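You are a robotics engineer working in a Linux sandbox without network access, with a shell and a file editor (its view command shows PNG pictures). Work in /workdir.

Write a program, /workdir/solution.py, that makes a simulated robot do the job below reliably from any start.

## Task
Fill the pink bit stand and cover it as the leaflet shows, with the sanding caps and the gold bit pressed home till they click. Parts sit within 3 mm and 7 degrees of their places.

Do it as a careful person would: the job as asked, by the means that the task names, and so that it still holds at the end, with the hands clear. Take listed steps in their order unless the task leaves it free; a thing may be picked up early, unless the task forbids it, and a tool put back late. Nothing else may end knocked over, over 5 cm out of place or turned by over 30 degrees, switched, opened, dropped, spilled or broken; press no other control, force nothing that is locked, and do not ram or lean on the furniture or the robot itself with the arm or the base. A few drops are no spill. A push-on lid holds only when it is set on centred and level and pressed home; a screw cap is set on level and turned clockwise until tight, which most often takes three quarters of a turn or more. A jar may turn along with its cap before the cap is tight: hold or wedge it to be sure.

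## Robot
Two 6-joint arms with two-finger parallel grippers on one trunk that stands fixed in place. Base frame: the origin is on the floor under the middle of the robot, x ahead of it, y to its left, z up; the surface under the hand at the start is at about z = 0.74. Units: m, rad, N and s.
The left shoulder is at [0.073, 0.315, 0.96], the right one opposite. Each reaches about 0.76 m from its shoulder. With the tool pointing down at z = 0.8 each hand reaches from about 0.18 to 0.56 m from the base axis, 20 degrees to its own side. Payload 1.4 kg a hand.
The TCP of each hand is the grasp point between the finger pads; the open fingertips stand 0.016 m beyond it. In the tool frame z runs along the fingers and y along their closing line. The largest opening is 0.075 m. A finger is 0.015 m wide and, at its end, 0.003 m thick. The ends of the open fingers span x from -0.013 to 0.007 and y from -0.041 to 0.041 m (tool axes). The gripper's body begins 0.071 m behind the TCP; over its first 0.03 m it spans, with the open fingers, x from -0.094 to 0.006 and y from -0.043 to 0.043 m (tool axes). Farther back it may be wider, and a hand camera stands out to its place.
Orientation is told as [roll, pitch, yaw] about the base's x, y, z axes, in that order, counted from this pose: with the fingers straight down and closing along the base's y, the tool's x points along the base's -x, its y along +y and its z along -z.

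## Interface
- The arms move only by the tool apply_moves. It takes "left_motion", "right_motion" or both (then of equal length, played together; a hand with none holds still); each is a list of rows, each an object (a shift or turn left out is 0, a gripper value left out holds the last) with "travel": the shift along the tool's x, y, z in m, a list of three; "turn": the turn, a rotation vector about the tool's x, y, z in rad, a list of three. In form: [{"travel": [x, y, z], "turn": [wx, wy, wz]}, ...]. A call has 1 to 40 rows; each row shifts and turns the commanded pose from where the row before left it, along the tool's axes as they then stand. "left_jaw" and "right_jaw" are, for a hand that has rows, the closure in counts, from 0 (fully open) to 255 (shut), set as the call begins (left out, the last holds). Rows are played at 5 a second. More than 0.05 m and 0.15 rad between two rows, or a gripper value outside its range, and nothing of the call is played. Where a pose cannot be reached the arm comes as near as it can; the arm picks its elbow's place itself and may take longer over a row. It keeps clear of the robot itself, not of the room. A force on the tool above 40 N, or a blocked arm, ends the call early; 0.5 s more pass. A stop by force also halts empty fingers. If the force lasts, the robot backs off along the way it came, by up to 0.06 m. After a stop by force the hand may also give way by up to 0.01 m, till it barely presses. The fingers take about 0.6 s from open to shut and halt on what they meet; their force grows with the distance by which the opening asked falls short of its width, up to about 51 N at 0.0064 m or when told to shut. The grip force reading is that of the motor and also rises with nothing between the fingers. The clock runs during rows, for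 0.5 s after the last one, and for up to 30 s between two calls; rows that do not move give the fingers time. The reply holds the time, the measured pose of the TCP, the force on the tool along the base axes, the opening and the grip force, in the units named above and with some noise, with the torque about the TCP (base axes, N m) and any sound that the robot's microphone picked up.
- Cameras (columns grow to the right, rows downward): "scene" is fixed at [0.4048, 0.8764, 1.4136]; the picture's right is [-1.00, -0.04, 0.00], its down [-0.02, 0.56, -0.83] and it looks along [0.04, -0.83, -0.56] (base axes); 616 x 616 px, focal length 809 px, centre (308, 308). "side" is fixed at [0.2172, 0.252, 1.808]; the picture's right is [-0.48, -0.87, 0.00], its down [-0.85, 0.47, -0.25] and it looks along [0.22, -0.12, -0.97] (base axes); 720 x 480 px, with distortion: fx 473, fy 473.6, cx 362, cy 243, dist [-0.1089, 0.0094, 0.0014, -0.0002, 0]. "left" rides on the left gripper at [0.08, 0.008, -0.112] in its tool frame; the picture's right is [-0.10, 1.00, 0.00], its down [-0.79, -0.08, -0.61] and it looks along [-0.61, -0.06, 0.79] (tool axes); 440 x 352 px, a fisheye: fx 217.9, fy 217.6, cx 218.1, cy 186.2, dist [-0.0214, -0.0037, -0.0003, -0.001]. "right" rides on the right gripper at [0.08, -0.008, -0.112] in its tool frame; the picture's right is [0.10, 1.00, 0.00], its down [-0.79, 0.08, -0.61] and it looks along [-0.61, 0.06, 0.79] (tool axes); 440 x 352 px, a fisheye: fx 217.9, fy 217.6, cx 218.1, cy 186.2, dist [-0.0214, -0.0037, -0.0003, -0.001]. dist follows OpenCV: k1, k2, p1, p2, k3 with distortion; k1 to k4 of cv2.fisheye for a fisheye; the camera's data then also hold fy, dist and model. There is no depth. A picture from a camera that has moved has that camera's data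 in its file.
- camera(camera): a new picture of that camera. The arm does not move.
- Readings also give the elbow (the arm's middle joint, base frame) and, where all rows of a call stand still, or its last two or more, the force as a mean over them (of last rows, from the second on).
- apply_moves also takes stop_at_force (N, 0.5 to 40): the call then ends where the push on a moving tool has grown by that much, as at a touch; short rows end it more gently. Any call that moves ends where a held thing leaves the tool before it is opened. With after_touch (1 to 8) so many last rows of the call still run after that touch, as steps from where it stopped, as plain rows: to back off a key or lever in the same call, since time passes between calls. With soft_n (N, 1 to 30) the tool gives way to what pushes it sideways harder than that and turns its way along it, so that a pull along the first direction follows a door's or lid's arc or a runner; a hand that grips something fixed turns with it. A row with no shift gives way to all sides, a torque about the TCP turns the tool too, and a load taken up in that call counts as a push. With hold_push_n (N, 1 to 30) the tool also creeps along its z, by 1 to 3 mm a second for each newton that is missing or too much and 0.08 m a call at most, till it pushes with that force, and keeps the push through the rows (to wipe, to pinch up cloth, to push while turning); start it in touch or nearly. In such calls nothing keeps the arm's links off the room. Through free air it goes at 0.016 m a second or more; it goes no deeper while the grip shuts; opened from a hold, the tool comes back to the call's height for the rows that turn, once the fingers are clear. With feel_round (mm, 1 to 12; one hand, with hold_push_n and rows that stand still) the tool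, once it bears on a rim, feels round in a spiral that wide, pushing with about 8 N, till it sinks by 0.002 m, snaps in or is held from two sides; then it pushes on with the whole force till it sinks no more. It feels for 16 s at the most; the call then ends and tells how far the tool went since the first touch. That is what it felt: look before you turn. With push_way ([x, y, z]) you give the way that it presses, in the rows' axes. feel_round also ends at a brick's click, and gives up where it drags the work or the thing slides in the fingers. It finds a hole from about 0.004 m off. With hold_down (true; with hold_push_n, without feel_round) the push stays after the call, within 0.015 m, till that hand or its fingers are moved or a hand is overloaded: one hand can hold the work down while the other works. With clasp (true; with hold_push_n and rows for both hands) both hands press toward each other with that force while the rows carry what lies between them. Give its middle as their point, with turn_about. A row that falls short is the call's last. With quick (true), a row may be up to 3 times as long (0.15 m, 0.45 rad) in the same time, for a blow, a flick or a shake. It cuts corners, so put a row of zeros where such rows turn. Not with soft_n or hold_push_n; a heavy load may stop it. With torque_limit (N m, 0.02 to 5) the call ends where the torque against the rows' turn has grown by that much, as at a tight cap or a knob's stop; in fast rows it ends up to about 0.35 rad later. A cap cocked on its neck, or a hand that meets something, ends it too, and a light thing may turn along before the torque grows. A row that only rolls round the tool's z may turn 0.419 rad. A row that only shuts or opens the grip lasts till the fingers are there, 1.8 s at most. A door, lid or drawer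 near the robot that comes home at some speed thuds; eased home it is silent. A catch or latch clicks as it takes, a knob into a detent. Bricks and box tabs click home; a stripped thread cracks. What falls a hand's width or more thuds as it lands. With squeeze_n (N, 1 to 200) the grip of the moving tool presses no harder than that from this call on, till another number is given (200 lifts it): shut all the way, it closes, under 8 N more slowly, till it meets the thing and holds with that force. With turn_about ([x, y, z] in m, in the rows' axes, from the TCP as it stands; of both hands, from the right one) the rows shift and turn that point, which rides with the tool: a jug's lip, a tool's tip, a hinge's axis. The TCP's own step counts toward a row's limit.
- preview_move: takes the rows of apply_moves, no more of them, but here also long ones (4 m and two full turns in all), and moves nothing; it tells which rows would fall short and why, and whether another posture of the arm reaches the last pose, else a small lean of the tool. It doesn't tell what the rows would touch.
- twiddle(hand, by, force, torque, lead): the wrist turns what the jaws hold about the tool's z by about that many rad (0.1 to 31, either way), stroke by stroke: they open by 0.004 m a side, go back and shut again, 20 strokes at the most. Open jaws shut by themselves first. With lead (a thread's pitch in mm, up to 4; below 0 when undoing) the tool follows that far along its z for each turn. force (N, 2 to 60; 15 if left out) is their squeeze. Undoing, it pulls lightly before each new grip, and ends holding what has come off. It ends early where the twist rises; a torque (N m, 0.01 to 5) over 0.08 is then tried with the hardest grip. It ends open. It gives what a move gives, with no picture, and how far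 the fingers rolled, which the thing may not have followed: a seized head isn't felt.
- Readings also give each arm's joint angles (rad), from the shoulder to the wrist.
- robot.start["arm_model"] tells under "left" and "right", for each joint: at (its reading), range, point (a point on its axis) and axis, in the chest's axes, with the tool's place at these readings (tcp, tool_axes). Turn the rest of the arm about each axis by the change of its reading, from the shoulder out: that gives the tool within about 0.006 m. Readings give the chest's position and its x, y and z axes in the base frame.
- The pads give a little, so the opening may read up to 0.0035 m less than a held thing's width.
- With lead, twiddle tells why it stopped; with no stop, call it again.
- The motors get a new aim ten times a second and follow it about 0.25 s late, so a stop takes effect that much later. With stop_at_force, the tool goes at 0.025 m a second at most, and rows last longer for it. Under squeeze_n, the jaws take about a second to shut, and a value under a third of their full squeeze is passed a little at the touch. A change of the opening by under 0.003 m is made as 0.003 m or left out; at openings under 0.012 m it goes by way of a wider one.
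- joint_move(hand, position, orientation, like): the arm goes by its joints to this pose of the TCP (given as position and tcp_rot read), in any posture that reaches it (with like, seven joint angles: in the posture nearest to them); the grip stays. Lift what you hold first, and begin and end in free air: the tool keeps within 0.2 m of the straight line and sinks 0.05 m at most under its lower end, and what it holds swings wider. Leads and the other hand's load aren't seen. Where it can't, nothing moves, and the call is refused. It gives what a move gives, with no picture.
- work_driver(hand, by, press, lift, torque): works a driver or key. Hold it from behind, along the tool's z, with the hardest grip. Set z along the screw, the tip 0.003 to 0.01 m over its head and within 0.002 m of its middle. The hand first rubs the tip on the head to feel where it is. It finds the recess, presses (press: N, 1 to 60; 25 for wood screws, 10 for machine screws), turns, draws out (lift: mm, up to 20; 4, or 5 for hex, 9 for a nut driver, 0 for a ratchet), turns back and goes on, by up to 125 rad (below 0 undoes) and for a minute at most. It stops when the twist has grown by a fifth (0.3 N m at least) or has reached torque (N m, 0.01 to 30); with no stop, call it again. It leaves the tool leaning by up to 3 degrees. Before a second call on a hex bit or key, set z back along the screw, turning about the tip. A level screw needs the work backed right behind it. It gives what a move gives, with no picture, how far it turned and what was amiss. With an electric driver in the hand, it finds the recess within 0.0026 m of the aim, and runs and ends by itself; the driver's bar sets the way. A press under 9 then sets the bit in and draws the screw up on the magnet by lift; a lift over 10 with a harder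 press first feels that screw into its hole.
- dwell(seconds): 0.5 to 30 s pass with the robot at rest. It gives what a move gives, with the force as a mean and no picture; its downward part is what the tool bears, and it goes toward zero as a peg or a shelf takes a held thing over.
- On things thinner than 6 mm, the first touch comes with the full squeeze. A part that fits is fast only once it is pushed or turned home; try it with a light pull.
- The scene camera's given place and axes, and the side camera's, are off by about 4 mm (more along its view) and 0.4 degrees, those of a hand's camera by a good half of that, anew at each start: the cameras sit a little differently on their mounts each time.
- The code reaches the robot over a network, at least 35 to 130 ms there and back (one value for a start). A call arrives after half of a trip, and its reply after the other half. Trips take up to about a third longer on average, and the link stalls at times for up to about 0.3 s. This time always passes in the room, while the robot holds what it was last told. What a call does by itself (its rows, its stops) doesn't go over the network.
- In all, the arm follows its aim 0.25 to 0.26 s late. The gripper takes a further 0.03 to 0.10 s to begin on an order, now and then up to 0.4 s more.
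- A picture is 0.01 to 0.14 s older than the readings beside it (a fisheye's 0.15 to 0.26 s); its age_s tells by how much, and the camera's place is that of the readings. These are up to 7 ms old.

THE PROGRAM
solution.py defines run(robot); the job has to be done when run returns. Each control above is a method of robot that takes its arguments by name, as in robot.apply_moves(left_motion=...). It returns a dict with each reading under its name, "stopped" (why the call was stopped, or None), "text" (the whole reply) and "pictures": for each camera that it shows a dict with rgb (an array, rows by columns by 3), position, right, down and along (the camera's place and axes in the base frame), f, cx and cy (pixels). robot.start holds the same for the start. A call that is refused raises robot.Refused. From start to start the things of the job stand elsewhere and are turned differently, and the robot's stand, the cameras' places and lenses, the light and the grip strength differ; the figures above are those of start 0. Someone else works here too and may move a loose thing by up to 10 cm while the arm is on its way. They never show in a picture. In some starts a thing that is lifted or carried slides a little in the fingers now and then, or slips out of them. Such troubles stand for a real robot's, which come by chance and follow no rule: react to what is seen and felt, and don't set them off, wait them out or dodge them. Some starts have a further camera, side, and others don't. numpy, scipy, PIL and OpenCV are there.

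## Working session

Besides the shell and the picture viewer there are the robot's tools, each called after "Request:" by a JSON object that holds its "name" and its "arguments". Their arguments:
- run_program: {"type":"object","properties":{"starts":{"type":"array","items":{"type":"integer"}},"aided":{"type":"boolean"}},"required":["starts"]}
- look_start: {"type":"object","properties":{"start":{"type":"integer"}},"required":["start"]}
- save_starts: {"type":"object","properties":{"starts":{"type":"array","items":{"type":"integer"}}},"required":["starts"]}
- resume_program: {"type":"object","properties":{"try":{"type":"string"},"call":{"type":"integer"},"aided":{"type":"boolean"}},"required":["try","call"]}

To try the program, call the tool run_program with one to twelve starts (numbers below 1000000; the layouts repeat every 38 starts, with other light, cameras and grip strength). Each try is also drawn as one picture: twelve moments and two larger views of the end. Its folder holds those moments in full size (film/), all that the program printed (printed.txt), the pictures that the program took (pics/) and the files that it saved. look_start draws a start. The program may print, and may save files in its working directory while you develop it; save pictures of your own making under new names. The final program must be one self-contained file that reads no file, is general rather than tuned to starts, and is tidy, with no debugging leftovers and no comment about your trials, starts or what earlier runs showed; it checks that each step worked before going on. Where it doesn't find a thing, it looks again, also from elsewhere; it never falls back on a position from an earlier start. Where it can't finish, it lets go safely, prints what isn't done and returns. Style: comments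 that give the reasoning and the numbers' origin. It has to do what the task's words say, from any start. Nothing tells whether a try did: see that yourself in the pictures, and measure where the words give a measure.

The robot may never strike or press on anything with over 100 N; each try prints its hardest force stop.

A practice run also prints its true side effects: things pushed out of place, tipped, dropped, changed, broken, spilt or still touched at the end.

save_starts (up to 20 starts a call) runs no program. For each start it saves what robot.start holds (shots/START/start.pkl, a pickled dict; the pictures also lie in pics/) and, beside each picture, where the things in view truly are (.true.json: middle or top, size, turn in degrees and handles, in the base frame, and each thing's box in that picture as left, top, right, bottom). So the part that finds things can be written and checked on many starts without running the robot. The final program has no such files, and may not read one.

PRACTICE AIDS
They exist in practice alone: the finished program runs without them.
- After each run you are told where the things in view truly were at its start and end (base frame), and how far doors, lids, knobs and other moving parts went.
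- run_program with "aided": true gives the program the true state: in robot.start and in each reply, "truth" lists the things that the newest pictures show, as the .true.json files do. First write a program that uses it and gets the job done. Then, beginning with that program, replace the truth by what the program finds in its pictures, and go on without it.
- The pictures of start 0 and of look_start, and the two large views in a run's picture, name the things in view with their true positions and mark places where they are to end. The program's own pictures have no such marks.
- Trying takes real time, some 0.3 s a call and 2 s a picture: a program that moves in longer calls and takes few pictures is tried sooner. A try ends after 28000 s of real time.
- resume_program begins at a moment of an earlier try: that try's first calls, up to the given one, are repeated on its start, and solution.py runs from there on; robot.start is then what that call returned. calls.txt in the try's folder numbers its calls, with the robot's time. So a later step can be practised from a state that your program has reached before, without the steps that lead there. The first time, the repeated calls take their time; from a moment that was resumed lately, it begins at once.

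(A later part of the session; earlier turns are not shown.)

View /workdir/view/a.png

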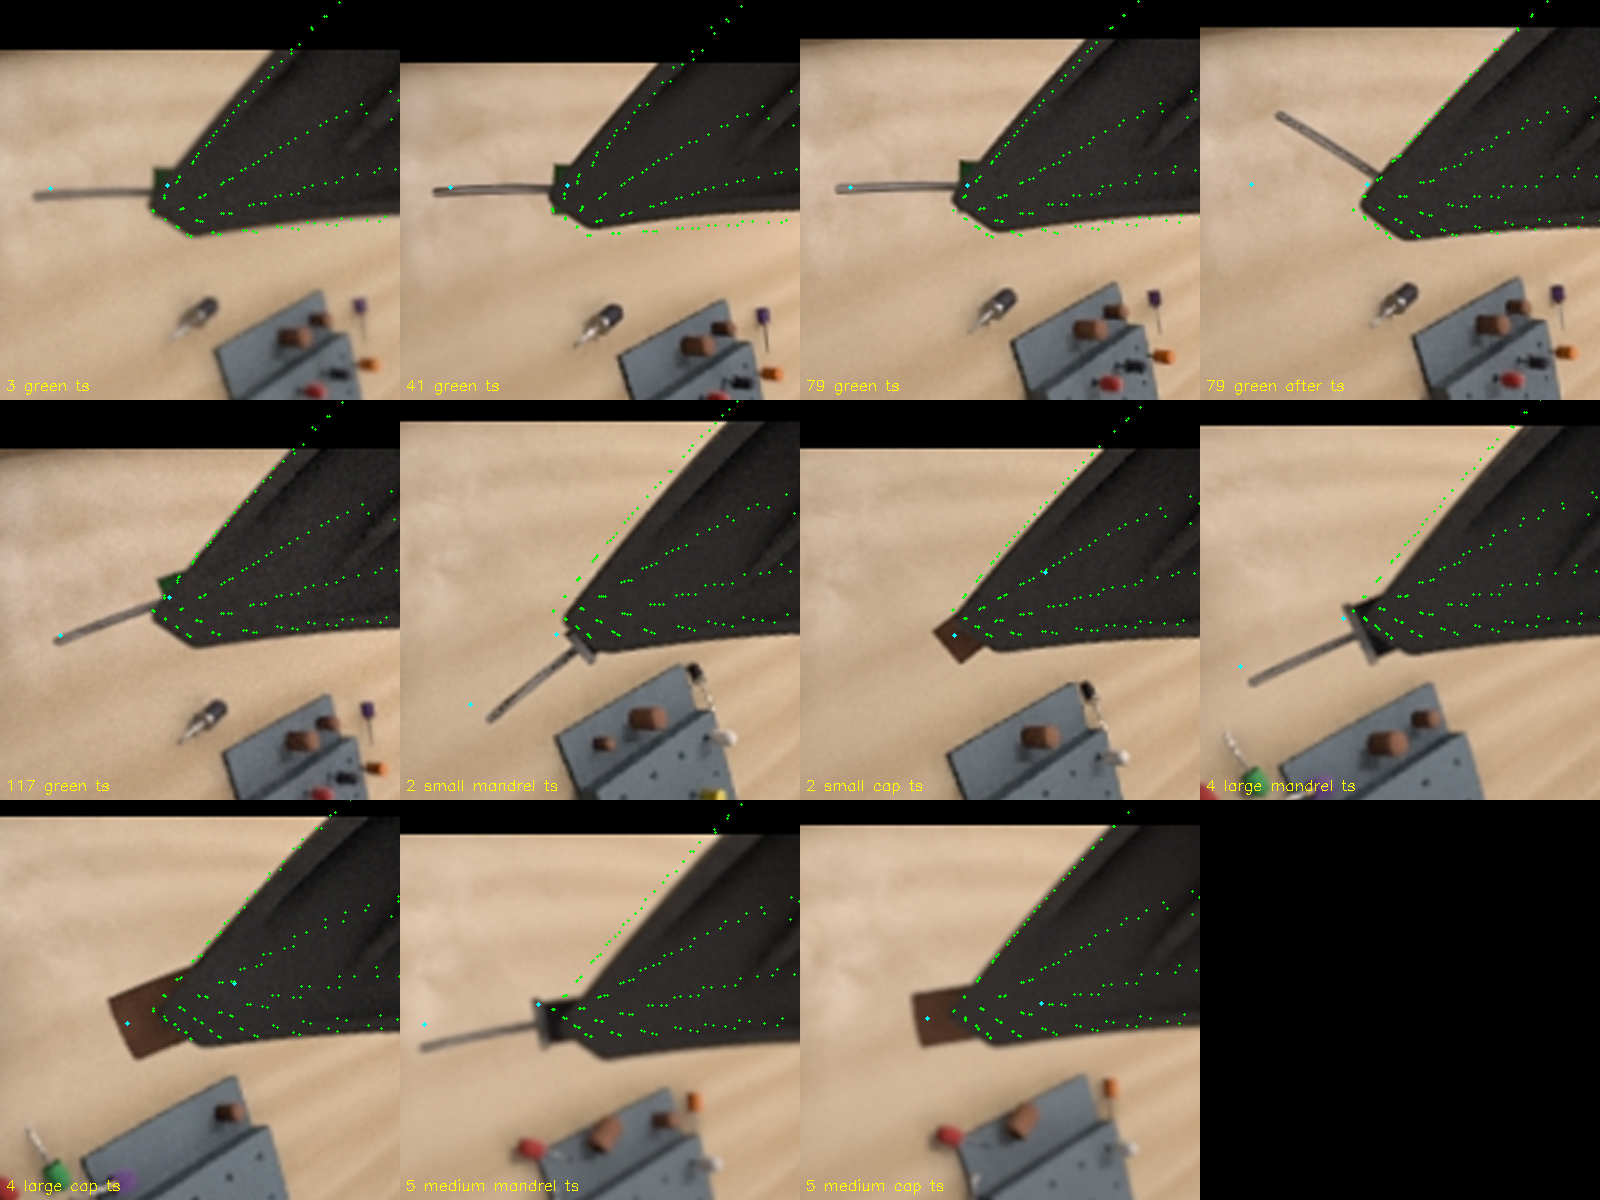

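```bash
cd /workdir; ls; wc -l src/*.py *.py; cat src/a_base.py src/b_arm.py
```

```text
__pycache__
cache_fit1.pkl
cache_fit2.pkl
cache_fit3.pkl
cache_fit4.pkl
cache_pk1.pkl
cache_pk2.pkl
cache_pk3.pkl
cache_pk4.pkl
cal1.py
cal10.py
cal2.py
cal3.py
cal4.py
cal5.py
cal6.py
cal7.py
cal8.py
cal9.py
cal_0.pkl
cal_38.pkl
cal_76.pkl
cal_all.pkl
cal_arm.pkl
cal_e.pkl
cal_f.pkl
col1.py
colors0.py
common.py
crop.py
det1.py
det2.py
dev.py
dev2.py
devrig.py
dv.py
dv2.py
dv3.py
feas.py
fing.py
fing2.py
fing3.py
fing4.py
geo1.py
geo2.py
ho1.py
kin.py
mont.py
mos.py
mos2.py
ov1.py
own_left.pkl
own_right.pkl
pics
plan1.py
prof.py
reach1.py
rep1.py
runs
shots
solution.py
src
start0
stat1.py
stat2.py
sv.py
t_phys.py
view
views_left.pkl
   253 src/a_base.py
   146 src/b_arm.py
   241 src/c_marks.py
   160 src/d_track.py
    88 src/e_room.py
   184 src/f_rig.py
   280 src/g_parts.py
   101 src/h_plan.py
    86 cal1.py
    31 cal10.py
    21 cal2.py
    40 cal3.py
    17 cal4.py
     7 cal5.py
    42 cal6.py
    46 cal7.py
    54 cal8.py
    41 cal9.py
    33 col1.py
    21 colors0.py
    28 common.py
     8 crop.py
    21 det1.py
    35 det2.py
    39 dev.py
    70 dev2.py
    17 devrig.py
    12 dv.py
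    14 dv2.py
    12 dv3.py
    41 feas.py
    17 fing.py
    12 fing2.py
    22 fing3.py
    32 fing4.py
    28 geo1.py
    26 geo2.py
    18 ho1.py
    42 kin.py
    10 mont.py
    11 mos.py
    26 mos2.py
    23 ov1.py
    37 plan1.py
    24 prof.py
    14 reach1.py
    26 rep1.py
    51 solution.py
    25 stat1.py
    14 stat2.py
    31 sv.py
   145 t_phys.py
  2823 total
import copy
import functools

import cv2
import numpy as np
from scipy import ndimage

MM = 0.001
DEG = np.pi / 180
TABLE = 0.74                       # height of the table top; the world frame is tied to it
EX, EY, UP = np.eye(3)
HANDS = ("left", "right")
OTHER = {"left": "right", "right": "left"}
DOWN_POSE = np.diag([-1.0, 1.0, -1.0])   # tool axes when roll, pitch and yaw read zero


# ---------------------------------------------------------------- geometry

def unit(v):
    v = np.asarray(v, float)
    return v / np.maximum(np.linalg.norm(v, axis=-1, keepdims=True), 1e-12)


def norm(v):
    return np.linalg.norm(v, axis=-1)


def cross(a, b):
    """np.cross without its overhead, which dominates on arrays as small as these."""
    a, b = np.asarray(a, float), np.asarray(b, float)
    return a[..., [1, 2, 0]] * b[..., [2, 0, 1]] - a[..., [2, 0, 1]] * b[..., [1, 2, 0]]


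def rot(v):
    return cv2.Rodrigues(np.array(v, float))[0]


def rotvec(R):
    v = 0.5 * np.array([R[2, 1] - R[1, 2], R[0, 2] - R[2, 0], R[1, 0] - R[0, 1]])
    s, c = np.sqrt(v @ v), 0.5 * (R[0, 0] + R[1, 1] + R[2, 2] - 1)
    if c < -0.99:
        return cv2.Rodrigues(np.ascontiguousarray(R))[0].ravel()
    return v * (np.arctan2(s, c) / s) if s > 1e-12 else v


def angle(a, b):
    return np.arctan2(norm(cross(a, b)), np.sum(np.multiply(a, b), -1))


def turn_onto(a, b):
    """The least rotation that takes direction a to direction b."""
    return rot(unit(cross(a, b)) * angle(a, b))


def across(axis):
    """Two unit vectors square to an axis and to each other."""
    u = unit(cross(axis, EX if abs(axis[0]) < 0.8 else EY))
    return u, cross(axis, u)


def frame(R=None, p=(0, 0, 0)):
    M = np.eye(4)
    if R is not None:
        M[:3, :3] = R
    M[:3, 3] = p
    return M


def flat_frame(x, y, yaw):
    """Frame of a thing that stands on the table."""
    return frame(rot(UP * yaw), (x, y, TABLE))


def inverse(M):
    return frame(M[:3, :3].T, -M[:3, :3].T @ M[:3, 3])


def carry(M, points):
    return np.asarray(points, float) @ M[:3, :3].T + M[:3, 3]


def shifted(M, d):
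    return frame(M[:3, :3], M[:3, 3] + d)


def nudge(v):
    """Small motion from six numbers: shift, then rotation vector."""
    return frame(rot(v[3:]), v[:3])


def twist(M):
    """The six numbers of a small motion."""
    return np.r_[M[:3, 3], rotvec(M[:3, :3])]


def blend(A, B, t):
    turn = rotvec(A[:3, :3].T @ B[:3, :3])
    return frame(A[:3, :3] @ rot(turn * t), A[:3, 3] + (B[:3, 3] - A[:3, 3]) * t)


def gap(A, B):
    """Distance and angle between two poses."""
    return norm(A[:3, 3] - B[:3, 3]), norm(rotvec(A[:3, :3].T @ B[:3, :3]))


def circle(n):
    a = (np.arange(n) + 0.5) * 2 * np.pi / n
    return np.stack([np.cos(a), np.sin(a), 0 * a], 1)


def grid(xs, ys, z):
    return np.stack(np.broadcast_arrays(np.asarray(xs)[:, None], np.asarray(ys)[None, :], z), -1)


class Box:
    """A box given by two corners in a frame of its own."""

    def __init__(self, low, high, colour=None, M=np.eye(4)):
        self.low, self.high = np.array(low, float), np.array(high, float)
        self.colour, self.M = colour, M

    def at(self, M):
        return Box(self.low, self.high, self.colour, M @ self.M)

    def local(self, points):
        return (points - self.M[:3, 3]) @ self.M[:3, :3]

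    def corners(self):
        pick = np.array([[i, j, k] for i in (0, 1) for j in (0, 1) for k in (0, 1)])
        return carry(self.M, np.where(pick, self.high, self.low))

    def distance(self, points):
        """Signed distance, negative inside."""
        p = self.local(points)
        d = np.maximum(self.low - p, p - self.high)
        return norm(np.maximum(d, 0)) + np.minimum(d.max(-1), 0)

    def entry(self, eye, points):
        """Where the sight lines to the points enter the box (1 = at the point), inf if never."""
        o = self.local(eye)
        d = self.local(points) - o
        d = np.where(np.abs(d) < 1e-9, 1e-9, d)
        a, b = (self.low - o) / d, (self.high - o) / d
        near, far = np.minimum(a, b).max(-1), np.maximum(a, b).min(-1)
        return np.where((near < far) & (far > 0), near, np.inf)


# ---------------------------------------------------------------- pictures

WOOD = np.array([165.0, 135.0, 102.0])   # every picture is balanced to show the table like this
FISHEYE_RIM = 1.03                       # radius of the lit part of a hand's picture, in focal lengths


class View:
    """One picture with its lens, its corrected pose and the pixels that show the room."""

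    def __init__(self, camera, picture):
        self.camera = camera
        self.raw = picture["rgb"]
        self.rgb = self.raw.astype(np.float32)
        self.focal = np.array([picture["f"], picture.get("fy", picture["f"])], float)
        self.centre = np.array([picture["cx"], picture["cy"]], float)
        self.model, self.dist = picture.get("model"), picture.get("dist")
        axes = np.array([picture["right"], picture["down"], picture["along"]], float).T
        u, _, vt = np.linalg.svd(axes)
        self.told = frame(u @ vt, picture["position"])
        self.pose = self.told
        self.free = np.zeros(self.raw.shape[:2], np.uint8)
        self.free[2:-2, 2:-2] = 1
        if self.model == "fisheye":        # its picture is round, and black in the corners
            v, u = np.indices(self.free.shape)
            self.free[np.hypot(u - self.centre[0], v - self.centre[1]) > FISHEYE_RIM * self.focal[0]] = 0
        self.marks = []                    # the landmarks that gave its pose
        self.shared = {}                   # images derived from it, made when first needed

    @property
    def eye(self):
        return self.pose[:3, 3]

    def seen_from(self, M):
        """The same picture, with its pose given in the frame M."""
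        view = copy.copy(self)
        view.pose = inverse(M) @ self.pose
        return view

    def lens(self, c):
        """Pixels of points given in the camera's frame."""
        if self.model == "fisheye":
            r = np.maximum(np.hypot(c[..., 0], c[..., 1]), 1e-9)
            t = np.minimum(np.arctan2(r, c[..., 2]), 1.6)
            t2, k = t * t, self.dist
            xy = c[..., :2] * (t * (1 + t2 * (k[0] + t2 * (k[1] + t2 * (k[2] + t2 * k[3])))) / r)[..., None]
        else:
            xy = c[..., :2] / np.maximum(c[..., 2:], 1e-3)
        return xy * self.focal + self.centre

    def project(self, points):
        return self.lens((points - self.eye) @ self.pose[:3, :3])

    def rays(self, uv):
        """Unit sight lines of pixels, in the world's axes."""
        xy = (np.asarray(uv, float) - self.centre) / self.focal
        if self.model != "fisheye":
            c = unit(np.concatenate([xy, np.ones_like(xy[..., :1])], -1))
        else:
            bent = np.maximum(norm(xy), 1e-9)
            t, k = bent, self.dist
            for _ in range(5):
                t2 = np.minimum(t * t, 2.5)
                t = bent / (1 + t2 * (k[0] + t2 * (k[1] + t2 * (k[2] + t2 * k[3]))))
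            c = np.concatenate([xy * (np.sin(t) / bent)[..., None], np.cos(t)[..., None]], -1)
        return c @ self.pose[:3, :3].T

    def scale(self, points):
        """Pixels per metre at these points."""
        return self.focal[0] / norm(points - self.eye)

    def read(self, uv, image=None, how=cv2.INTER_LINEAR):
        """Values of the picture (or of an image of its size) at pixel positions of any shape."""
        image = self.rgb if image is None else image
        flat = np.asarray(uv, np.float32).reshape(-1, 2)
        n, width = len(flat), min(max(len(flat), 1), 4096)      # remap takes no longer rows
        padded = np.zeros((max(-(-n // width), 1) * width, 2), np.float32)
        padded[:n] = flat
        out = cv2.remap(image, padded.reshape(-1, width, 2), None, how)
        return out.reshape((-1,) + image.shape[2:])[:n].reshape(np.shape(uv)[:-1] + image.shape[2:])

    def shows(self, uv):
        return self.read(uv, self.free, cv2.INTER_NEAREST) > 0

    def without(self, clouds, margin):
        """The same picture, less the convex hulls of some point clouds widened by some pixels."""
        view = copy.copy(self)
        view.free = self.free.copy()
        for points in clouds:
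            c = (points - self.eye) @ self.pose[:3, :3]
            uv = self.lens(c[c[:, 2] > 0.1 * norm(c)])
            if len(uv) >= 3:
                hull = cv2.convexHull(np.round(np.clip(uv, -3000, 3000)).astype(np.int32))
                cv2.fillConvexPoly(view.free, hull, 0)
                if margin:
                    cv2.polylines(view.free, [hull], True, 0, 2 * margin)
        return view

    def balance(self, last_gain):
        """Take out colour cast and exposure, with the bare wood as the reference."""
        uv = self.project(grid(np.arange(0.24, 0.66, 0.006), np.arange(-0.5, 0.55, 0.006), TABLE))
        c = self.read(uv[self.shows(uv)])
        wood = c[(c[:, 0] > 1.02 * c[:, 1]) & (c[:, 0] < 1.45 * c[:, 1]) & (c[:, 1] > 1.1 * c[:, 2])
                 & (c[:, 0] > 60) & (c[:, 0] < 250)]
        gain = WOOD / np.median(wood, 0) if len(wood) > 200 else last_gain
        self.rgb = self.raw.astype(np.float32) * gain.astype(np.float32)
        return gain
from a_base import *


# ---------------------------------------------------------------- the arms
# Lengths and ranges are those of robot.start["arm_model"]. Both arms are built alike: a turn about
# the upright, three pitch joints, a yaw joint and a roll, whose axis passes 44 mm beside the TCP.

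SHOULDER = {"left": np.array([0.06, 0.3, 0.96]), "right": np.array([0.06, -0.3, 0.96])}
UPPER_ARM, FOREARM, FOREARM_RISE, WRIST, HAND, HAND_OFFSET = 0.264, 0.245, 0.06, 0.074, 0.1663, 0.044
JOINT_AXES = (2, 1, 1, 1, 2, 0)
ELBOW_KINK = np.arctan2(FOREARM_RISE, FOREARM)
LOW_LIMIT = np.array([-2.0, -1.536, ELBOW_KINK + 0.2 - np.pi / 2, -1.536, -1.536, -2.06])
HIGH_LIMIT = np.array([2.0, 2.06, 1.48, 1.536, 1.536, 2.06])


def spin(axis, angles):
    """Frames turned about one of their own axes, for an array of angles."""
    M = np.zeros(np.shape(angles) + (4, 4))
    a, b = (axis + 1) % 3, (axis + 2) % 3
    M[..., axis, axis] = M[..., 3, 3] = 1
    M[..., a, a] = M[..., b, b] = np.cos(angles)
    M[..., b, a] = np.sin(angles)
    M[..., a, b] = -M[..., b, a]
    return M


def twist_slopes(M, point):
    """Shift of a point and turn (world axes) for each of the six small motions of frame M."""
    R = M[:3, :3]
    return np.block([[R, cross(R.T, point - M[:3, 3]).T], [np.zeros((3, 3)), R]])


class Arm:
    """Kinematics of one arm, as its motors read it and as it truly is. The difference is a small
    motion ahead of each joint, one at the TCP and one at the camera's mount."""

    def __init__(self, hand):
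        self.shoulder = SHOULDER[hand]
        steps = (self.shoulder, (0.02, 0, 0), (0, 0, UPPER_ARM), (FOREARM, 0, FOREARM_RISE), (WRIST, 0, 0), (0, 0, 0))
        self.links = [frame(None, p) for p in steps] + [frame(rot(EY * np.pi / 2), (HAND, 0, -HAND_OFFSET))]
        self.mount = np.eye(4)             # the camera in the tool's frame, as it is given
        self.set_errors(np.zeros(48))

    def set_errors(self, x):
        small = [nudge(v) for v in x.reshape(8, 6)]
        self.true_links = [link @ e for link, e in zip(self.links, small)]
        self.true_mount = self.mount @ small[7]

    def chain(self, q, links):
        """The frames ahead of the six joints, then the tool's. q may hold many postures."""
        frames = [links[0]]
        for i, axis in enumerate(JOINT_AXES):
            frames.append(frames[-1] @ spin(axis, q[..., i]) @ links[i + 1])
        return frames

    def read_pose(self, q):
        return self.chain(q, self.links)[-1]

    def pose(self, q):
        return self.chain(q, self.true_links)[-1]

    def jacobian(self, q, point):
        frames = self.chain(q, self.true_links)
        return np.stack([twist_slopes(M, point)[:, 3 + axis] for M, axis in zip(frames, JOINT_AXES)], 1)

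    def read_angles(self, M):
        """The posture (elbow up) in which the motors read the pose M."""
        x, z = M[..., :3, 0], M[..., :3, 2]
        w = M[..., :3, 3] - HAND * z - HAND_OFFSET * x - self.shoulder
        base = np.arctan2(w[..., 1], w[..., 0])
        R = spin(2, -base)[..., :3, :3] @ M[..., :3, :3]
        pitch = np.arctan2(-R[..., 2, 2], R[..., 0, 2])
        yaw = np.arcsin(np.clip(R[..., 1, 2], -1, 1))
        R = (spin(2, -yaw) @ spin(1, -pitch))[..., :3, :3] @ R
        roll = np.arctan2(R[..., 1, 0], -R[..., 2, 0])
        out = np.hypot(w[..., 0], w[..., 1]) - 0.02 - WRIST * np.cos(pitch)
        up = w[..., 2] + WRIST * np.sin(pitch)
        fore = np.hypot(FOREARM, FOREARM_RISE)
        bend = np.arccos(np.clip((out * out + up * up - UPPER_ARM ** 2 - fore ** 2) / (2 * UPPER_ARM * fore), -1, 1))
        lean = np.arctan2(out, up) - np.arctan2(fore * np.sin(bend), UPPER_ARM + fore * np.cos(bend))
        elbow = bend + ELBOW_KINK - np.pi / 2
        return np.stack([base, lean, elbow, pitch - lean - elbow, yaw, roll], -1)

    def angles(self, M):
        """The posture in which the tool truly has the pose M."""
        q = self.read_angles(M)
        for _ in range(4):
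            q = self.read_angles(self.read_pose(q) @ np.linalg.inv(self.pose(q)) @ M)
        return q


def leeway(q):
    """Least distance of a posture from the joints' limits; negative if it is out of reach."""
    return np.minimum(q - LOW_LIMIT, HIGH_LIMIT - q).min(-1)


def reading_pose(reply, hand):
    roll, pitch, yaw = reply[hand + "_tcp_rot"]
    return frame(rot(UP * yaw) @ rot(EY * pitch) @ rot(EX * roll) @ DOWN_POSE, reply[hand + "_position"])


# ---------------------------------------------------------------- the shape of a hand
# From the robot's data and from pictures that one hand took of the other. A finger is a wedge:
# straight on the camera's side, flaring on the other, and thicker toward its root.

TIP, FINGER_EDGE, WIDE_OPEN = 0.016, 0.0065, 0.075
FINGER_Z = np.array([-0.071, -0.052, -0.046, -0.033, -0.012, 0.004, TIP])
FINGER_FLARE = np.array([-0.094, -0.094, -0.072, -0.050, -0.030, -0.016, -0.003])
FINGER_THICK = np.array([0.030, 0.027, 0.023, 0.0165, 0.0075, 0.0046, 0.0025])
HAND_BOXES = [Box((-0.094, -0.050, -0.100), (0.007, 0.050, -0.062)),      # body
              Box((-0.076, -0.032, -0.200), (-0.012, 0.032, -0.100)),     # motor and roll joint
              Box((-0.012, -0.010, -0.130), (0.070, 0.010, -0.112)),      # camera's boom
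              Box((0.070, -0.020, -0.137), (0.102, 0.020, -0.103))]       # camera
HAND_BOUNDS = Box((-0.094, -0.07, -0.2), (0.102, 0.07, TIP))
# A rougher cover of the same, to keep the two arms apart: x, y, z and radius.
HAND_BALLS = np.array([(-3, 0, 0, 20), (-15, 0, -28, 35), (-15, 25, -70, 42), (-15, -25, -70, 42), (-70, 25, -72, 42),
                       (-70, -25, -72, 42), (-44, 0, -125, 48), (-44, 0, -170, 50), (30, 0, -121, 25),
                       (86, 0, -120, 31)]) * MM


def finger_distance(p, opening):
    """Signed distance of points (tool frame) from the nearer finger."""
    x, y, z = p[..., 0], np.abs(p[..., 1]) - opening / 2, p[..., 2]
    # The factors are the cosines of the two slanted faces.
    flare = 0.7 * (np.interp(z, FINGER_Z, FINGER_FLARE) - x)
    outer = 0.95 * (y - np.interp(z, FINGER_Z, FINGER_THICK))
    d = np.stack([np.maximum(x - FINGER_EDGE, flare), np.maximum(-y, outer), np.maximum(z - TIP, FINGER_Z[0] - z)], -1)
    return norm(np.maximum(d, 0)) + np.minimum(d.max(-1), 0)


def hand_distance(p, opening):
    return np.min([finger_distance(p, opening)] + [box.distance(p) for box in HAND_BOXES], 0)


@functools.lru_cache(maxsize=64)
def hand_points(opening):
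    """Points on the edges of a hand, dense at the fingertips."""
    points = []
    for z in (TIP, 0.012, 0.007, 0.001, -0.005, -0.012, -0.022, -0.033, -0.046, -0.052):
        flare, thick = np.interp(z, FINGER_Z, FINGER_FLARE), np.interp(z, FINGER_Z, FINGER_THICK)
        points += [(x, side * (opening / 2 + y), z) for x in np.linspace(flare, FINGER_EDGE, 4)
                   for y in (0, thick) for side in (-1, 1)]
    for box in HAND_BOXES:
        xs, ys, zs = np.linspace(box.low, box.high, 3).T
        points += [(x, y, z) for x in xs for y in ys for z in zs]
    return np.array(points)
```

```bash
cd /workdir; cat src/c_marks.py src/d_track.py
```

```text
from b_arm import *


# ---------------------------------------------------------------- the two landmarks
# Sizes are measured from pictures, in frames on the table under the middle of each block.

STAND_TOP = 20 * MM
STAND_BOXES = [Box((-0.1035, -0.0423, 0), (0.152, 0.0423, 0.0077), "stand"),
               Box((-0.094, -0.0335, 0), (0.094, 0.0335, 0.019), "stand")]       # under its chamfer
CUP = np.array([0.125, 0, 0.050])            # middle of the cup's rim
CUP_BOX = Box((0.110, -0.015, 0), (0.140, 0.015, 0.050), "stand")
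STAND_COLOUR = np.array([120.0, 88.0, 96.0])
# The leaflet's plan: for each bit its hole (mm), and the radius and colour of the ring round it.
RINGS = {"orange": (-75, 16, 7.6, (180, 96, 58)), "blue": (-45, 16, 7.6, (61, 74, 139)),
         "green": (-15, 16, 7.6, (70, 112, 73)), "yellow": (15, 16, 7.6, (180, 153, 73)),
         "pink": (45, 16, 7.6, (183, 113, 141)), "white": (75, 16, 7.6, (189, 178, 181)),
         "small mandrel": (-60, -16, 6.1, (102, 67, 57)), "medium mandrel": (-30, -16, 7.3, (102, 67, 57)),
         "large mandrel": (0, -16, 8.7, (102, 67, 57)), "purple": (30, -16, 7.6, (86, 53, 107)),
         "red": (60, -16, 7.6, (137, 50, 54))}
HOLES = {name: np.array([x * MM, y * MM, STAND_TOP]) for name, (x, y, _, _) in RINGS.items()}

TRAY_TOP = 20 * MM
LEDGE = 6 * MM
TRAY_BOXES = [Box((-0.0858, -0.0668, 0), (0.0662, 0.0668, 0.0055), "tray"),
              Box((-0.049, -0.0666, 0), (0.049, 0.0666, 0.0206), "tray")]
TRAY_COLOUR = np.array([68.0, 77.0, 84.0])
TRAY_HOLES = grid(np.arange(-1, 2) * 0.032, np.arange(-1.5, 2) * 0.032, TRAY_TOP).reshape(-1, 3)
HOLE_DEPTH = 14 * MM                       # in both
LIGHT = unit(np.ones(3))                   # colour weights that see brightness


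def tint(colour, against):
    """Weights that see a colour but give zero for another one in any light or shade."""
    b = unit(against)
    return unit(colour - (colour @ b) * b)


class Edges:
    """Points on the edges of a thing: place, tangent, outward direction, the colour weights under
    which the picture gets darker on the way out, and the number of the edge that each is on."""

    def __init__(self, point, tangent, outward, weight, group=0):
        self.point = np.reshape(point, (-1, 3))
        self.tangent, self.outward, self.weight = (
            np.broadcast_to(a, self.point.shape) for a in (tangent, outward, weight))
        self.group = np.broadcast_to(group, len(self.point))

    def fields(self):
        return self.point, self.tangent, self.outward, self.weight, self.group

    def only(self, keep):
        return Edges(*(a[keep] for a in self.fields()))

    @staticmethod
    def join(many):
        *fields, _ = (np.concatenate(a) for a in zip(*(e.fields() for e in many)))
        first = np.cumsum([0] + [e.group.max(initial=0) + 1 for e in many])
        return Edges(*fields, np.concatenate([e.group + n for e, n in zip(many, first)]))

    def in_picture(self, view):
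        """Pixel positions and outward unit normals."""
        uv = view.project(self.point)
        t = unit(view.project(self.point + MM * self.tangent) - uv)
        n = np.stack([t[:, 1], -t[:, 0]], 1)
        out = view.project(self.point + MM * self.outward) - uv
        return uv, n * np.where(np.sum(n * out, 1) < 0, -1, 1)[:, None]


def ring_edges(centre, radius, weight, n=14):
    c = circle(n)
    return Edges(centre + radius * c, cross(UP, c), c, weight)


def outline(boxes, eye, weight, feet=True, step=5 * MM):
    """Edges along which boxes (in their common frame, as is the eye) stand out against the table."""
    found = []
    for box in boxes:
        for a, b in ((0, 1), (1, 0)):
            for side, bound in ((-1, box.low), (1, box.high)):
                facing = (eye[a] - bound[a]) * side > 0
                if facing and not feet:
                    continue
                p = np.zeros((int((box.high[b] - box.low[b]) / step), 3))
                p[:, a], p[:, 2] = bound[a], box.low[2] if facing else box.high[2]
                p[:, b] = np.linspace(box.low[b] + 3 * MM, box.high[b] - 3 * MM, len(p))
                found.append(Edges(p, np.eye(3)[b], side * np.eye(3)[a], weight))
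    edges = Edges.join(found)
    beside = edges.point + 1.5 * MM * edges.outward
    return edges.only(np.all([box.entry(eye, beside) == np.inf for box in boxes], 0))


def stand_edges(eye):
    rings = Edges.join([ring_edges(HOLES[name], r * MM, tint(np.array(c, float), STAND_COLOUR))
                        for name, (_, _, r, c) in RINGS.items()])
    # The polished sides mirror the table, so only top edges serve.
    rim = outline(STAND_BOXES, eye, -tint(WOOD, STAND_COLOUR), feet=False, step=8 * MM)
    edges = Edges.join([rings, rim])
    return edges.only(CUP_BOX.entry(eye, edges.point) == np.inf)


def tray_edges(eye):
    holes = [ring_edges(hole, 2.7 * MM, -LIGHT, 6) for hole in TRAY_HOLES]
    return Edges.join(holes + [outline(TRAY_BOXES, eye, -tint(WOOD, TRAY_COLOUR))])


def finger_edges():
    """Outline of the wide open fingers (tool frame), as the hand's own camera sees it. The corners
    (mm; y from the pad outward) are a mean over pictures with many different mounts."""
    inner = [(-8.5, 0, 10), (-15.5, 0.3, 4), (-22.7, 0.7, -4), (-29.2, 1, -12), (-37.4, 1.5, -22), (-46.7, 2, -33)]
    outer = [(6.2, 3.1, 12), (6.3, 4.6, 4), (6.3, 6, -4), (6.3, 7.3, -12), (6.4, 12.2, -24), (6.4, 18.8, -40)]
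    tip = [(4.9, 0.6, 16.3), (4.9, 1, 16.3)]
    edges = []
    for side in (-1, 1):
        for corners, outward in ((inner, -EY), (outer, EY), (tip, UP)):
            p = (np.array(corners) * MM + EY * WIDE_OPEN / 2) * (1, side, 1)
            edges += [Edges(p[:-1] + t * np.diff(p, axis=0), unit(np.diff(p, axis=0)), outward * (1, side, 1), -LIGHT)
                      for t in (1 / 6, 1 / 2, 5 / 6)]
    return Edges(*Edges.join(edges).fields()[:4])        # one outline: all of it blurs alike


def edge_strengths(view, uv, normal, weight, offsets):
    """Fall of the weighted colour, per pixel, at offsets along the normals."""
    along = np.stack([-normal[:, 1], normal[:, 0]], 1)
    step = offsets[1] - offsets[0]
    pad = int(np.ceil(2.4 / step))
    u = offsets[0] + step * np.arange(-pad, len(offsets) + pad)
    line = uv[:, None] + u[None, :, None] * normal[:, None]
    colours = sum(view.read(line + k * along[:, None]) for k in (-0.8, 0, 0.8)) / 3
    profile = np.einsum("nuc,nc->nu", colours, weight)
    x = step * np.arange(-pad, pad + 1)
    kernel = -x * np.exp(-x * x / (2 * 0.8 ** 2))
    kernel /= np.sum(-x * kernel)
    return np.lib.stride_tricks.sliding_window_view(profile, len(x), 1) @ kernel


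def strongest(strength, offsets):
    """Place and height of each row's peak, and whether it lies inside the row."""
    i = strength.argmax(1)
    inside = (i > 0) & (i < len(offsets) - 1)
    i = np.clip(i, 1, len(offsets) - 2)
    a, b, c = (strength[np.arange(len(i)), i + k] for k in (-1, 0, 1))
    fine = np.clip(0.5 * (a - c) / np.minimum(a - 2 * b + c, -1e-6), -1, 1)
    return offsets[i] + fine * (offsets[1] - offsets[0]), b, inside


def find_edges(view, edges, reach):
    """Where the edges really show, within reach pixels: (which, pixel, normal, trust)."""
    uv, normal = edges.in_picture(view)
    offsets = np.arange(-reach, reach + 0.1, 0.5)
    place, height, inside = strongest(edge_strengths(view, uv, normal, edges.weight, offsets), offsets)
    uv = uv + place[:, None] * normal
    ok = inside & (height > 1.5) & view.shows(uv + 2 * normal) & view.shows(uv - 2 * normal)
    return ok, uv[ok], normal[ok], np.minimum(height[ok] / 6, 1)


def pixel_slopes(view, points, normal):
    """Change of the pixel along each normal for each of the six small motions of the points' frame."""
    uv = view.project(points)
    g = np.stack([np.sum((view.project(points + 1e-4 * e) - uv) * normal, 1) / 1e-4 for e in np.eye(3)], 1)
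    return np.hstack([g, cross(points, g)])


def best_shift(view, edges, reach):
    """The shift in the picture, up to reach pixels, that puts most of the edges on real ones."""
    if "slopes" not in view.shared:
        soft = cv2.GaussianBlur(view.rgb, (0, 0), 1.3)
        view.shared["slopes"] = np.concatenate([cv2.Sobel(soft, -1, 1, 0), cv2.Sobel(soft, -1, 0, 1)], 2) / 8
    pad = 2 * reach
    slopes = cv2.copyMakeBorder(view.shared["slopes"] * view.free[..., None], *[pad] * 4, cv2.BORDER_CONSTANT)
    uv, normal = edges.in_picture(view)
    weight = -(normal[:, :, None] * edges.weight[:, None, :]).reshape(-1, 6).astype(np.float32)
    votes = np.zeros((pad + 1, pad + 1), np.float32)
    for (u, v), w in zip(np.round(uv).astype(int) + reach, weight):
        patch = slopes[max(v, 0):v + pad + 1, max(u, 0):u + pad + 1]
        if patch.shape[:2] == votes.shape:
            votes += np.clip(patch @ w, -2, 4)
    return np.array(np.unravel_index(votes.argmax(), votes.shape)[::-1]) - reach


def register(view, edges, spread, first=np.zeros(6), reach=4):
    """Fit a body to its edges in one picture, whose pose is given in the body's frame. spread is the
    covariance of the body's six small motions, first a guess of them. Returns the motion, its new
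    covariance and the number of edge points that agree."""
    # More unknowns take up what points have in common: blur and shadows move a whole edge by some
    # 0.5 px, and the errors of model and lens move the whole picture by some 0.15 px.
    groups = edges.group.max() + 1
    prior = np.diag(1 / np.array([1] * 6 + [0.15] * 2 + [0.5] * groups) ** 2)
    prior[:6, :6] = np.linalg.inv(spread)
    x = np.r_[first, np.zeros(2 + groups)]
    for width in (reach, max(reach / 2, 2.5), 2.5):
        ok, uv, normal, trust = find_edges(view.seen_from(nudge(x[:6])), edges, width)
        points, member = edges.point[ok], np.eye(groups)[edges.group[ok]]
        for tolerance in np.geomspace(width / 2, max(width / 6, 0.8), 3):
            local = view.seen_from(nudge(x[:6]))
            J = np.hstack([pixel_slopes(local, points, normal), normal, member])
            miss = np.sum((uv - local.project(points)) * normal, 1)
            left = miss - J[:, 6:] @ x[6:]
            w = trust / (1 + (left / tolerance) ** 2) / (1 + (miss / (2 * tolerance)) ** 2) ** 2 / 0.6 ** 2
            H = prior + J.T @ (J * w[:, None])
            x += np.linalg.solve(H, J.T @ (w * left) - prior @ x)
    return nudge(x[:6]), np.linalg.inv(H)[:6, :6], np.sum(trust * (np.abs(miss) < 1.2))


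def stand_likeness(c):
    """Of all large things only the stand has less green than both red and blue."""
    return (c[..., 2] > 0.97 * c[..., 1]) & (c[..., 0] > 1.15 * c[..., 1])


def tray_likeness(c):
    return (c[..., 2] > 1.05 * c[..., 0]) & (c[..., 1] > c[..., 0]) & (c[..., 1] < 130)


def find_patch(view, box, likeness, yaws, ys):
    """Best place for a box's footprint among the pixels of its colour: (share that fits, frame)."""
    step = 4 * MM
    xs, ys = np.arange(0.2, 0.8, step), np.arange(*ys, step)
    uv = view.project(grid(xs, ys, TABLE + 0.012))
    votes = (np.where(likeness(view.read(uv)), 1, -1) * view.shows(uv)).astype(np.float32)
    cells = grid(np.arange(-42, 43) * step, np.arange(-42, 43) * step, 0.003)
    best = (-np.inf, None)
    for yaw in yaws:
        d = box.distance(cells @ rot(UP * yaw))
        kernel = ((d < 0) * 1.0 - 0.5 * ((d > 0.008) & (d < 0.02))).astype(np.float32)
        score = cv2.filter2D(votes, -1, kernel / np.abs(kernel).sum(), borderType=cv2.BORDER_CONSTANT)
        i, j = np.unravel_index(score.argmax(), score.shape)
        if score[i, j] > best[0]:
            best = score[i, j], flat_frame(xs[i], ys[j], yaw)
    return best


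def stand_guesses(view):
    """The footprint alone does not tell which end has the cup, so both ways are offered."""
    score, M = find_patch(view, STAND_BOXES[0], stand_likeness, np.arange(0, 180, 3) * DEG, (-0.4, 0.35))
    middle = (STAND_BOXES[0].low[0] + STAND_BOXES[0].high[0]) / 2
    return [M, M @ frame(rot(UP * np.pi), (2 * middle, 0, 0))] if score > 0.3 else []


def tray_guesses(view):
    """The tray stands square to the table, on the robot's left; the like plate on the right is not it."""
    score, M = find_patch(view, TRAY_BOXES[0], tray_likeness, np.arange(-12, 13, 3) * DEG, (-0.05, 0.5))
    return [M] if score > 0.3 else []
from c_marks import *


# ---------------------------------------------------------------- calibration on the job
# The motors' readings miss the fingertips by more than a hole is wide, and differently in each
# posture. So every picture of a hand is matched to the stand, the tray and the hand's own fingers,
# and one Kalman filter learns from that where the landmarks are and how each arm is truly built.

SLACK = 1.2e-3                     # rad of play in each joint ...
SLACK_TRAVEL = 0.15                # ... which is new after the joint has turned this far
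LANDMARKS = {"tray": (tray_edges, tray_guesses), "stand": (stand_edges, stand_guesses)}
ON_TABLE = np.array([0, 0, 0.3 * MM, 2e-3, 2e-3, 0])      # a landmark lies flat, but for this
SHOVED = np.array([0.01, 0.01, 0, 0, 0, 0.08])            # how well a footprint gives its place


class Tracker:
    ARM = {"left": 0, "right": 54}        # 48 errors of the build, then the 6 joints' play
    BODY = {"tray": 108, "stand": 114}

    def __init__(self):
        self.arms = {hand: Arm(hand) for hand in HANDS}
        self.anchor = {}                  # for each landmark found, the frame its motion counts from
        # The sizes are those that the robot's description gives: millimetres and some degrees.
        build = np.tile([3 * MM] * 3 + [0.015] * 3, (8, 1))
        build[0] = 0.02
        build[range(6), 3 + np.array(JOINT_AXES)] = 0.05
        build[7] = [2.2 * MM] * 3 + [4e-3] * 3
        arm = np.r_[build.ravel(), [SLACK] * 6]
        self.x = np.zeros(120)
        self.P = np.diag(np.r_[arm, arm, np.zeros(12)] ** 2)

    def body(self, name):
        i = self.BODY[name]
        return self.anchor[name] @ nudge(self.x[i:i + 6])

    def camera(self, hand, q):
        return self.arms[hand].pose(q) @ self.arms[hand].true_mount

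    def apply(self, step):
        self.x += step
        for hand, i in self.ARM.items():
            errors = self.x[i:i + 48].reshape(8, 6).copy()
            errors[range(6), 3 + np.array(JOINT_AXES)] += self.x[i + 48:i + 54]
            self.arms[hand].set_errors(errors)

    def joints_turned(self, hand, turns):
        at = self.ARM[hand] + 48 + np.arange(6)
        kept = np.exp(-np.abs(turns) / SLACK_TRAVEL)
        self.P[at] *= kept[:, None]
        self.P[:, at] *= kept
        self.P[at, at] += (1 - kept ** 2) * SLACK ** 2
        self.x[at] *= kept
        self.apply(0)

    def loosen(self, name, spread):
        at = self.BODY[name] + np.arange(6)
        self.P[at, at] += np.square(spread)

    def slopes(self, hand, q, name):
        """A landmark's frame (for None: the hand's own), and how it seems to move for the hand's
        camera with each unknown."""
        arm, i = self.arms[hand], self.ARM[hand]
        frames = arm.chain(q, arm.true_links)
        frames.append(frames[-1] @ arm.true_mount)
        M = self.body(name) if name else frames[6]
        G = np.zeros((6, 120))
        into = -np.kron(np.eye(2), M[:3, :3].T)
        for k in range(8) if name else [7]:
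            G[:, i + 6 * k:i + 6 * k + 6] = into @ twist_slopes(frames[k], M[:3, 3])
        G[:, i + 48:i + 54] = G[:, i + 6 * np.arange(6) + 3 + np.array(JOINT_AXES)]
        if name:
            G[:, self.BODY[name]:self.BODY[name] + 6] = np.eye(6)
        return M, G

    def match(self, view, hand, q, name):
        """Fit a landmark or the fingers: (agreeing edge points, those in view, surprise, the fit)."""
        M, G = self.slopes(hand, q, name)
        S = G @ self.P @ G.T
        view.pose = self.camera(hand, q)
        local = view.seen_from(M)
        edges = LANDMARKS[name][0](local.eye) if name else finger_edges()
        uv, normal = edges.in_picture(local)
        seen = local.shows(uv)
        if seen.sum() < 25:
            return 0, 0, 0, None
        J = pixel_slopes(local, edges.point[seen], normal[seen])
        doubt = np.sqrt(np.percentile(np.sum(J @ S * J, 1), 90))          # in pixels
        first = np.zeros(6)
        if doubt > 1.5:
            shift = best_shift(local, edges, int(min(3.5 * doubt, 40)))
            first = np.linalg.solve(np.linalg.inv(S) + J.T @ J / 4, J.T @ normal[seen] @ shift / 4)
        motion, spread, agreeing = register(local, edges, S, first, np.clip(2 * doubt, 4, 9))
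        surprise = twist(motion) @ np.linalg.solve(S, twist(motion))
        seen = local.shows(local.project(carry(motion, edges.point)))
        return agreeing, seen.sum(), surprise, (inverse(view.pose) @ M @ motion, spread)

    def learn(self, hand, q, name, fit):
        """Move all unknowns so that the body lies before the camera as it was fitted."""
        seen, spread = fit
        for _ in range(2):
            M, G = self.slopes(hand, q, name)
            S = G @ self.P @ G.T
            gain = np.linalg.solve(S, G @ self.P).T
            self.apply(gain @ twist(inverse(M) @ self.camera(hand, q) @ seen))
        self.P -= gain @ (S - spread) @ gain.T
        self.P = (self.P + self.P.T) / 2

    def place(self, name, M):
        """Start a landmark afresh at a guessed place."""
        at = self.BODY[name] + np.arange(6)
        self.anchor[name] = M
        self.x[at], self.P[at], self.P[:, at] = 0, 0, 0
        self.loosen(name, ON_TABLE + SHOVED)

    def explanations(self, view, hand, q, name):
        """Copies of the filter, in growing order of what they suppose has happened."""
        if name in self.anchor:
            yield [copy.deepcopy(self)]
            trial = copy.deepcopy(self)                  # the arm is off more than usual, or a nudge
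            at = self.ARM[hand] + 48 + np.arange(6)
            trial.P[at, at] += (5 * SLACK) ** 2
            if name == "stand":
                trial.loosen(name, SHOVED / 4)
            yield [trial]
        view.pose = self.camera(hand, q)                 # not found yet, or carried off
        guesses = LANDMARKS[name][1](view)
        trials = [copy.deepcopy(self) for _ in guesses]
        for trial, M in zip(trials, guesses):
            trial.place(name, M)
        yield trials

    def follow(self, view, hand, q, name):
        """Learn from one landmark in one picture. Returns whether it showed."""
        for trials in self.explanations(view, hand, q, name):
            fits = [(*trial.match(view, hand, q, name), trial) for trial in trials]
            if not fits:
                break
            agreeing, seen, surprise, fit, trial = max(fits, key=lambda f: f[0])
            if seen < 25:
                break
            afresh = not np.array_equal(trial.anchor[name], self.anchor.get(name))
            # 22 is the 0.1 % point of chi-square with six degrees of freedom.
            if agreeing > max(0.5 * seen, 60 if afresh else 0) and surprise < 22:
                self.anchor, self.x, self.P = trial.anchor, trial.x, trial.P
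                self.learn(hand, q, name, fit)
                if afresh and name == "tray":
                    self.tie_world()
                return True
        return False

    def tie_world(self):
        """Let the world's frame be the tray's from now on, so that what has been found stays put
        while the arms are still being learnt."""
        at = self.BODY["tray"] + np.array([0, 1, 5])
        self.P -= self.P[:, at] @ np.linalg.solve(self.P[np.ix_(at, at)] + 1e-10 * np.eye(3), self.P[at])

    def see_fingers(self, view, hand, q):
        agreeing, seen, _, fit = self.match(view, hand, q, None)
        if agreeing > 0.6 * seen:
            self.learn(hand, q, None, fit)
```

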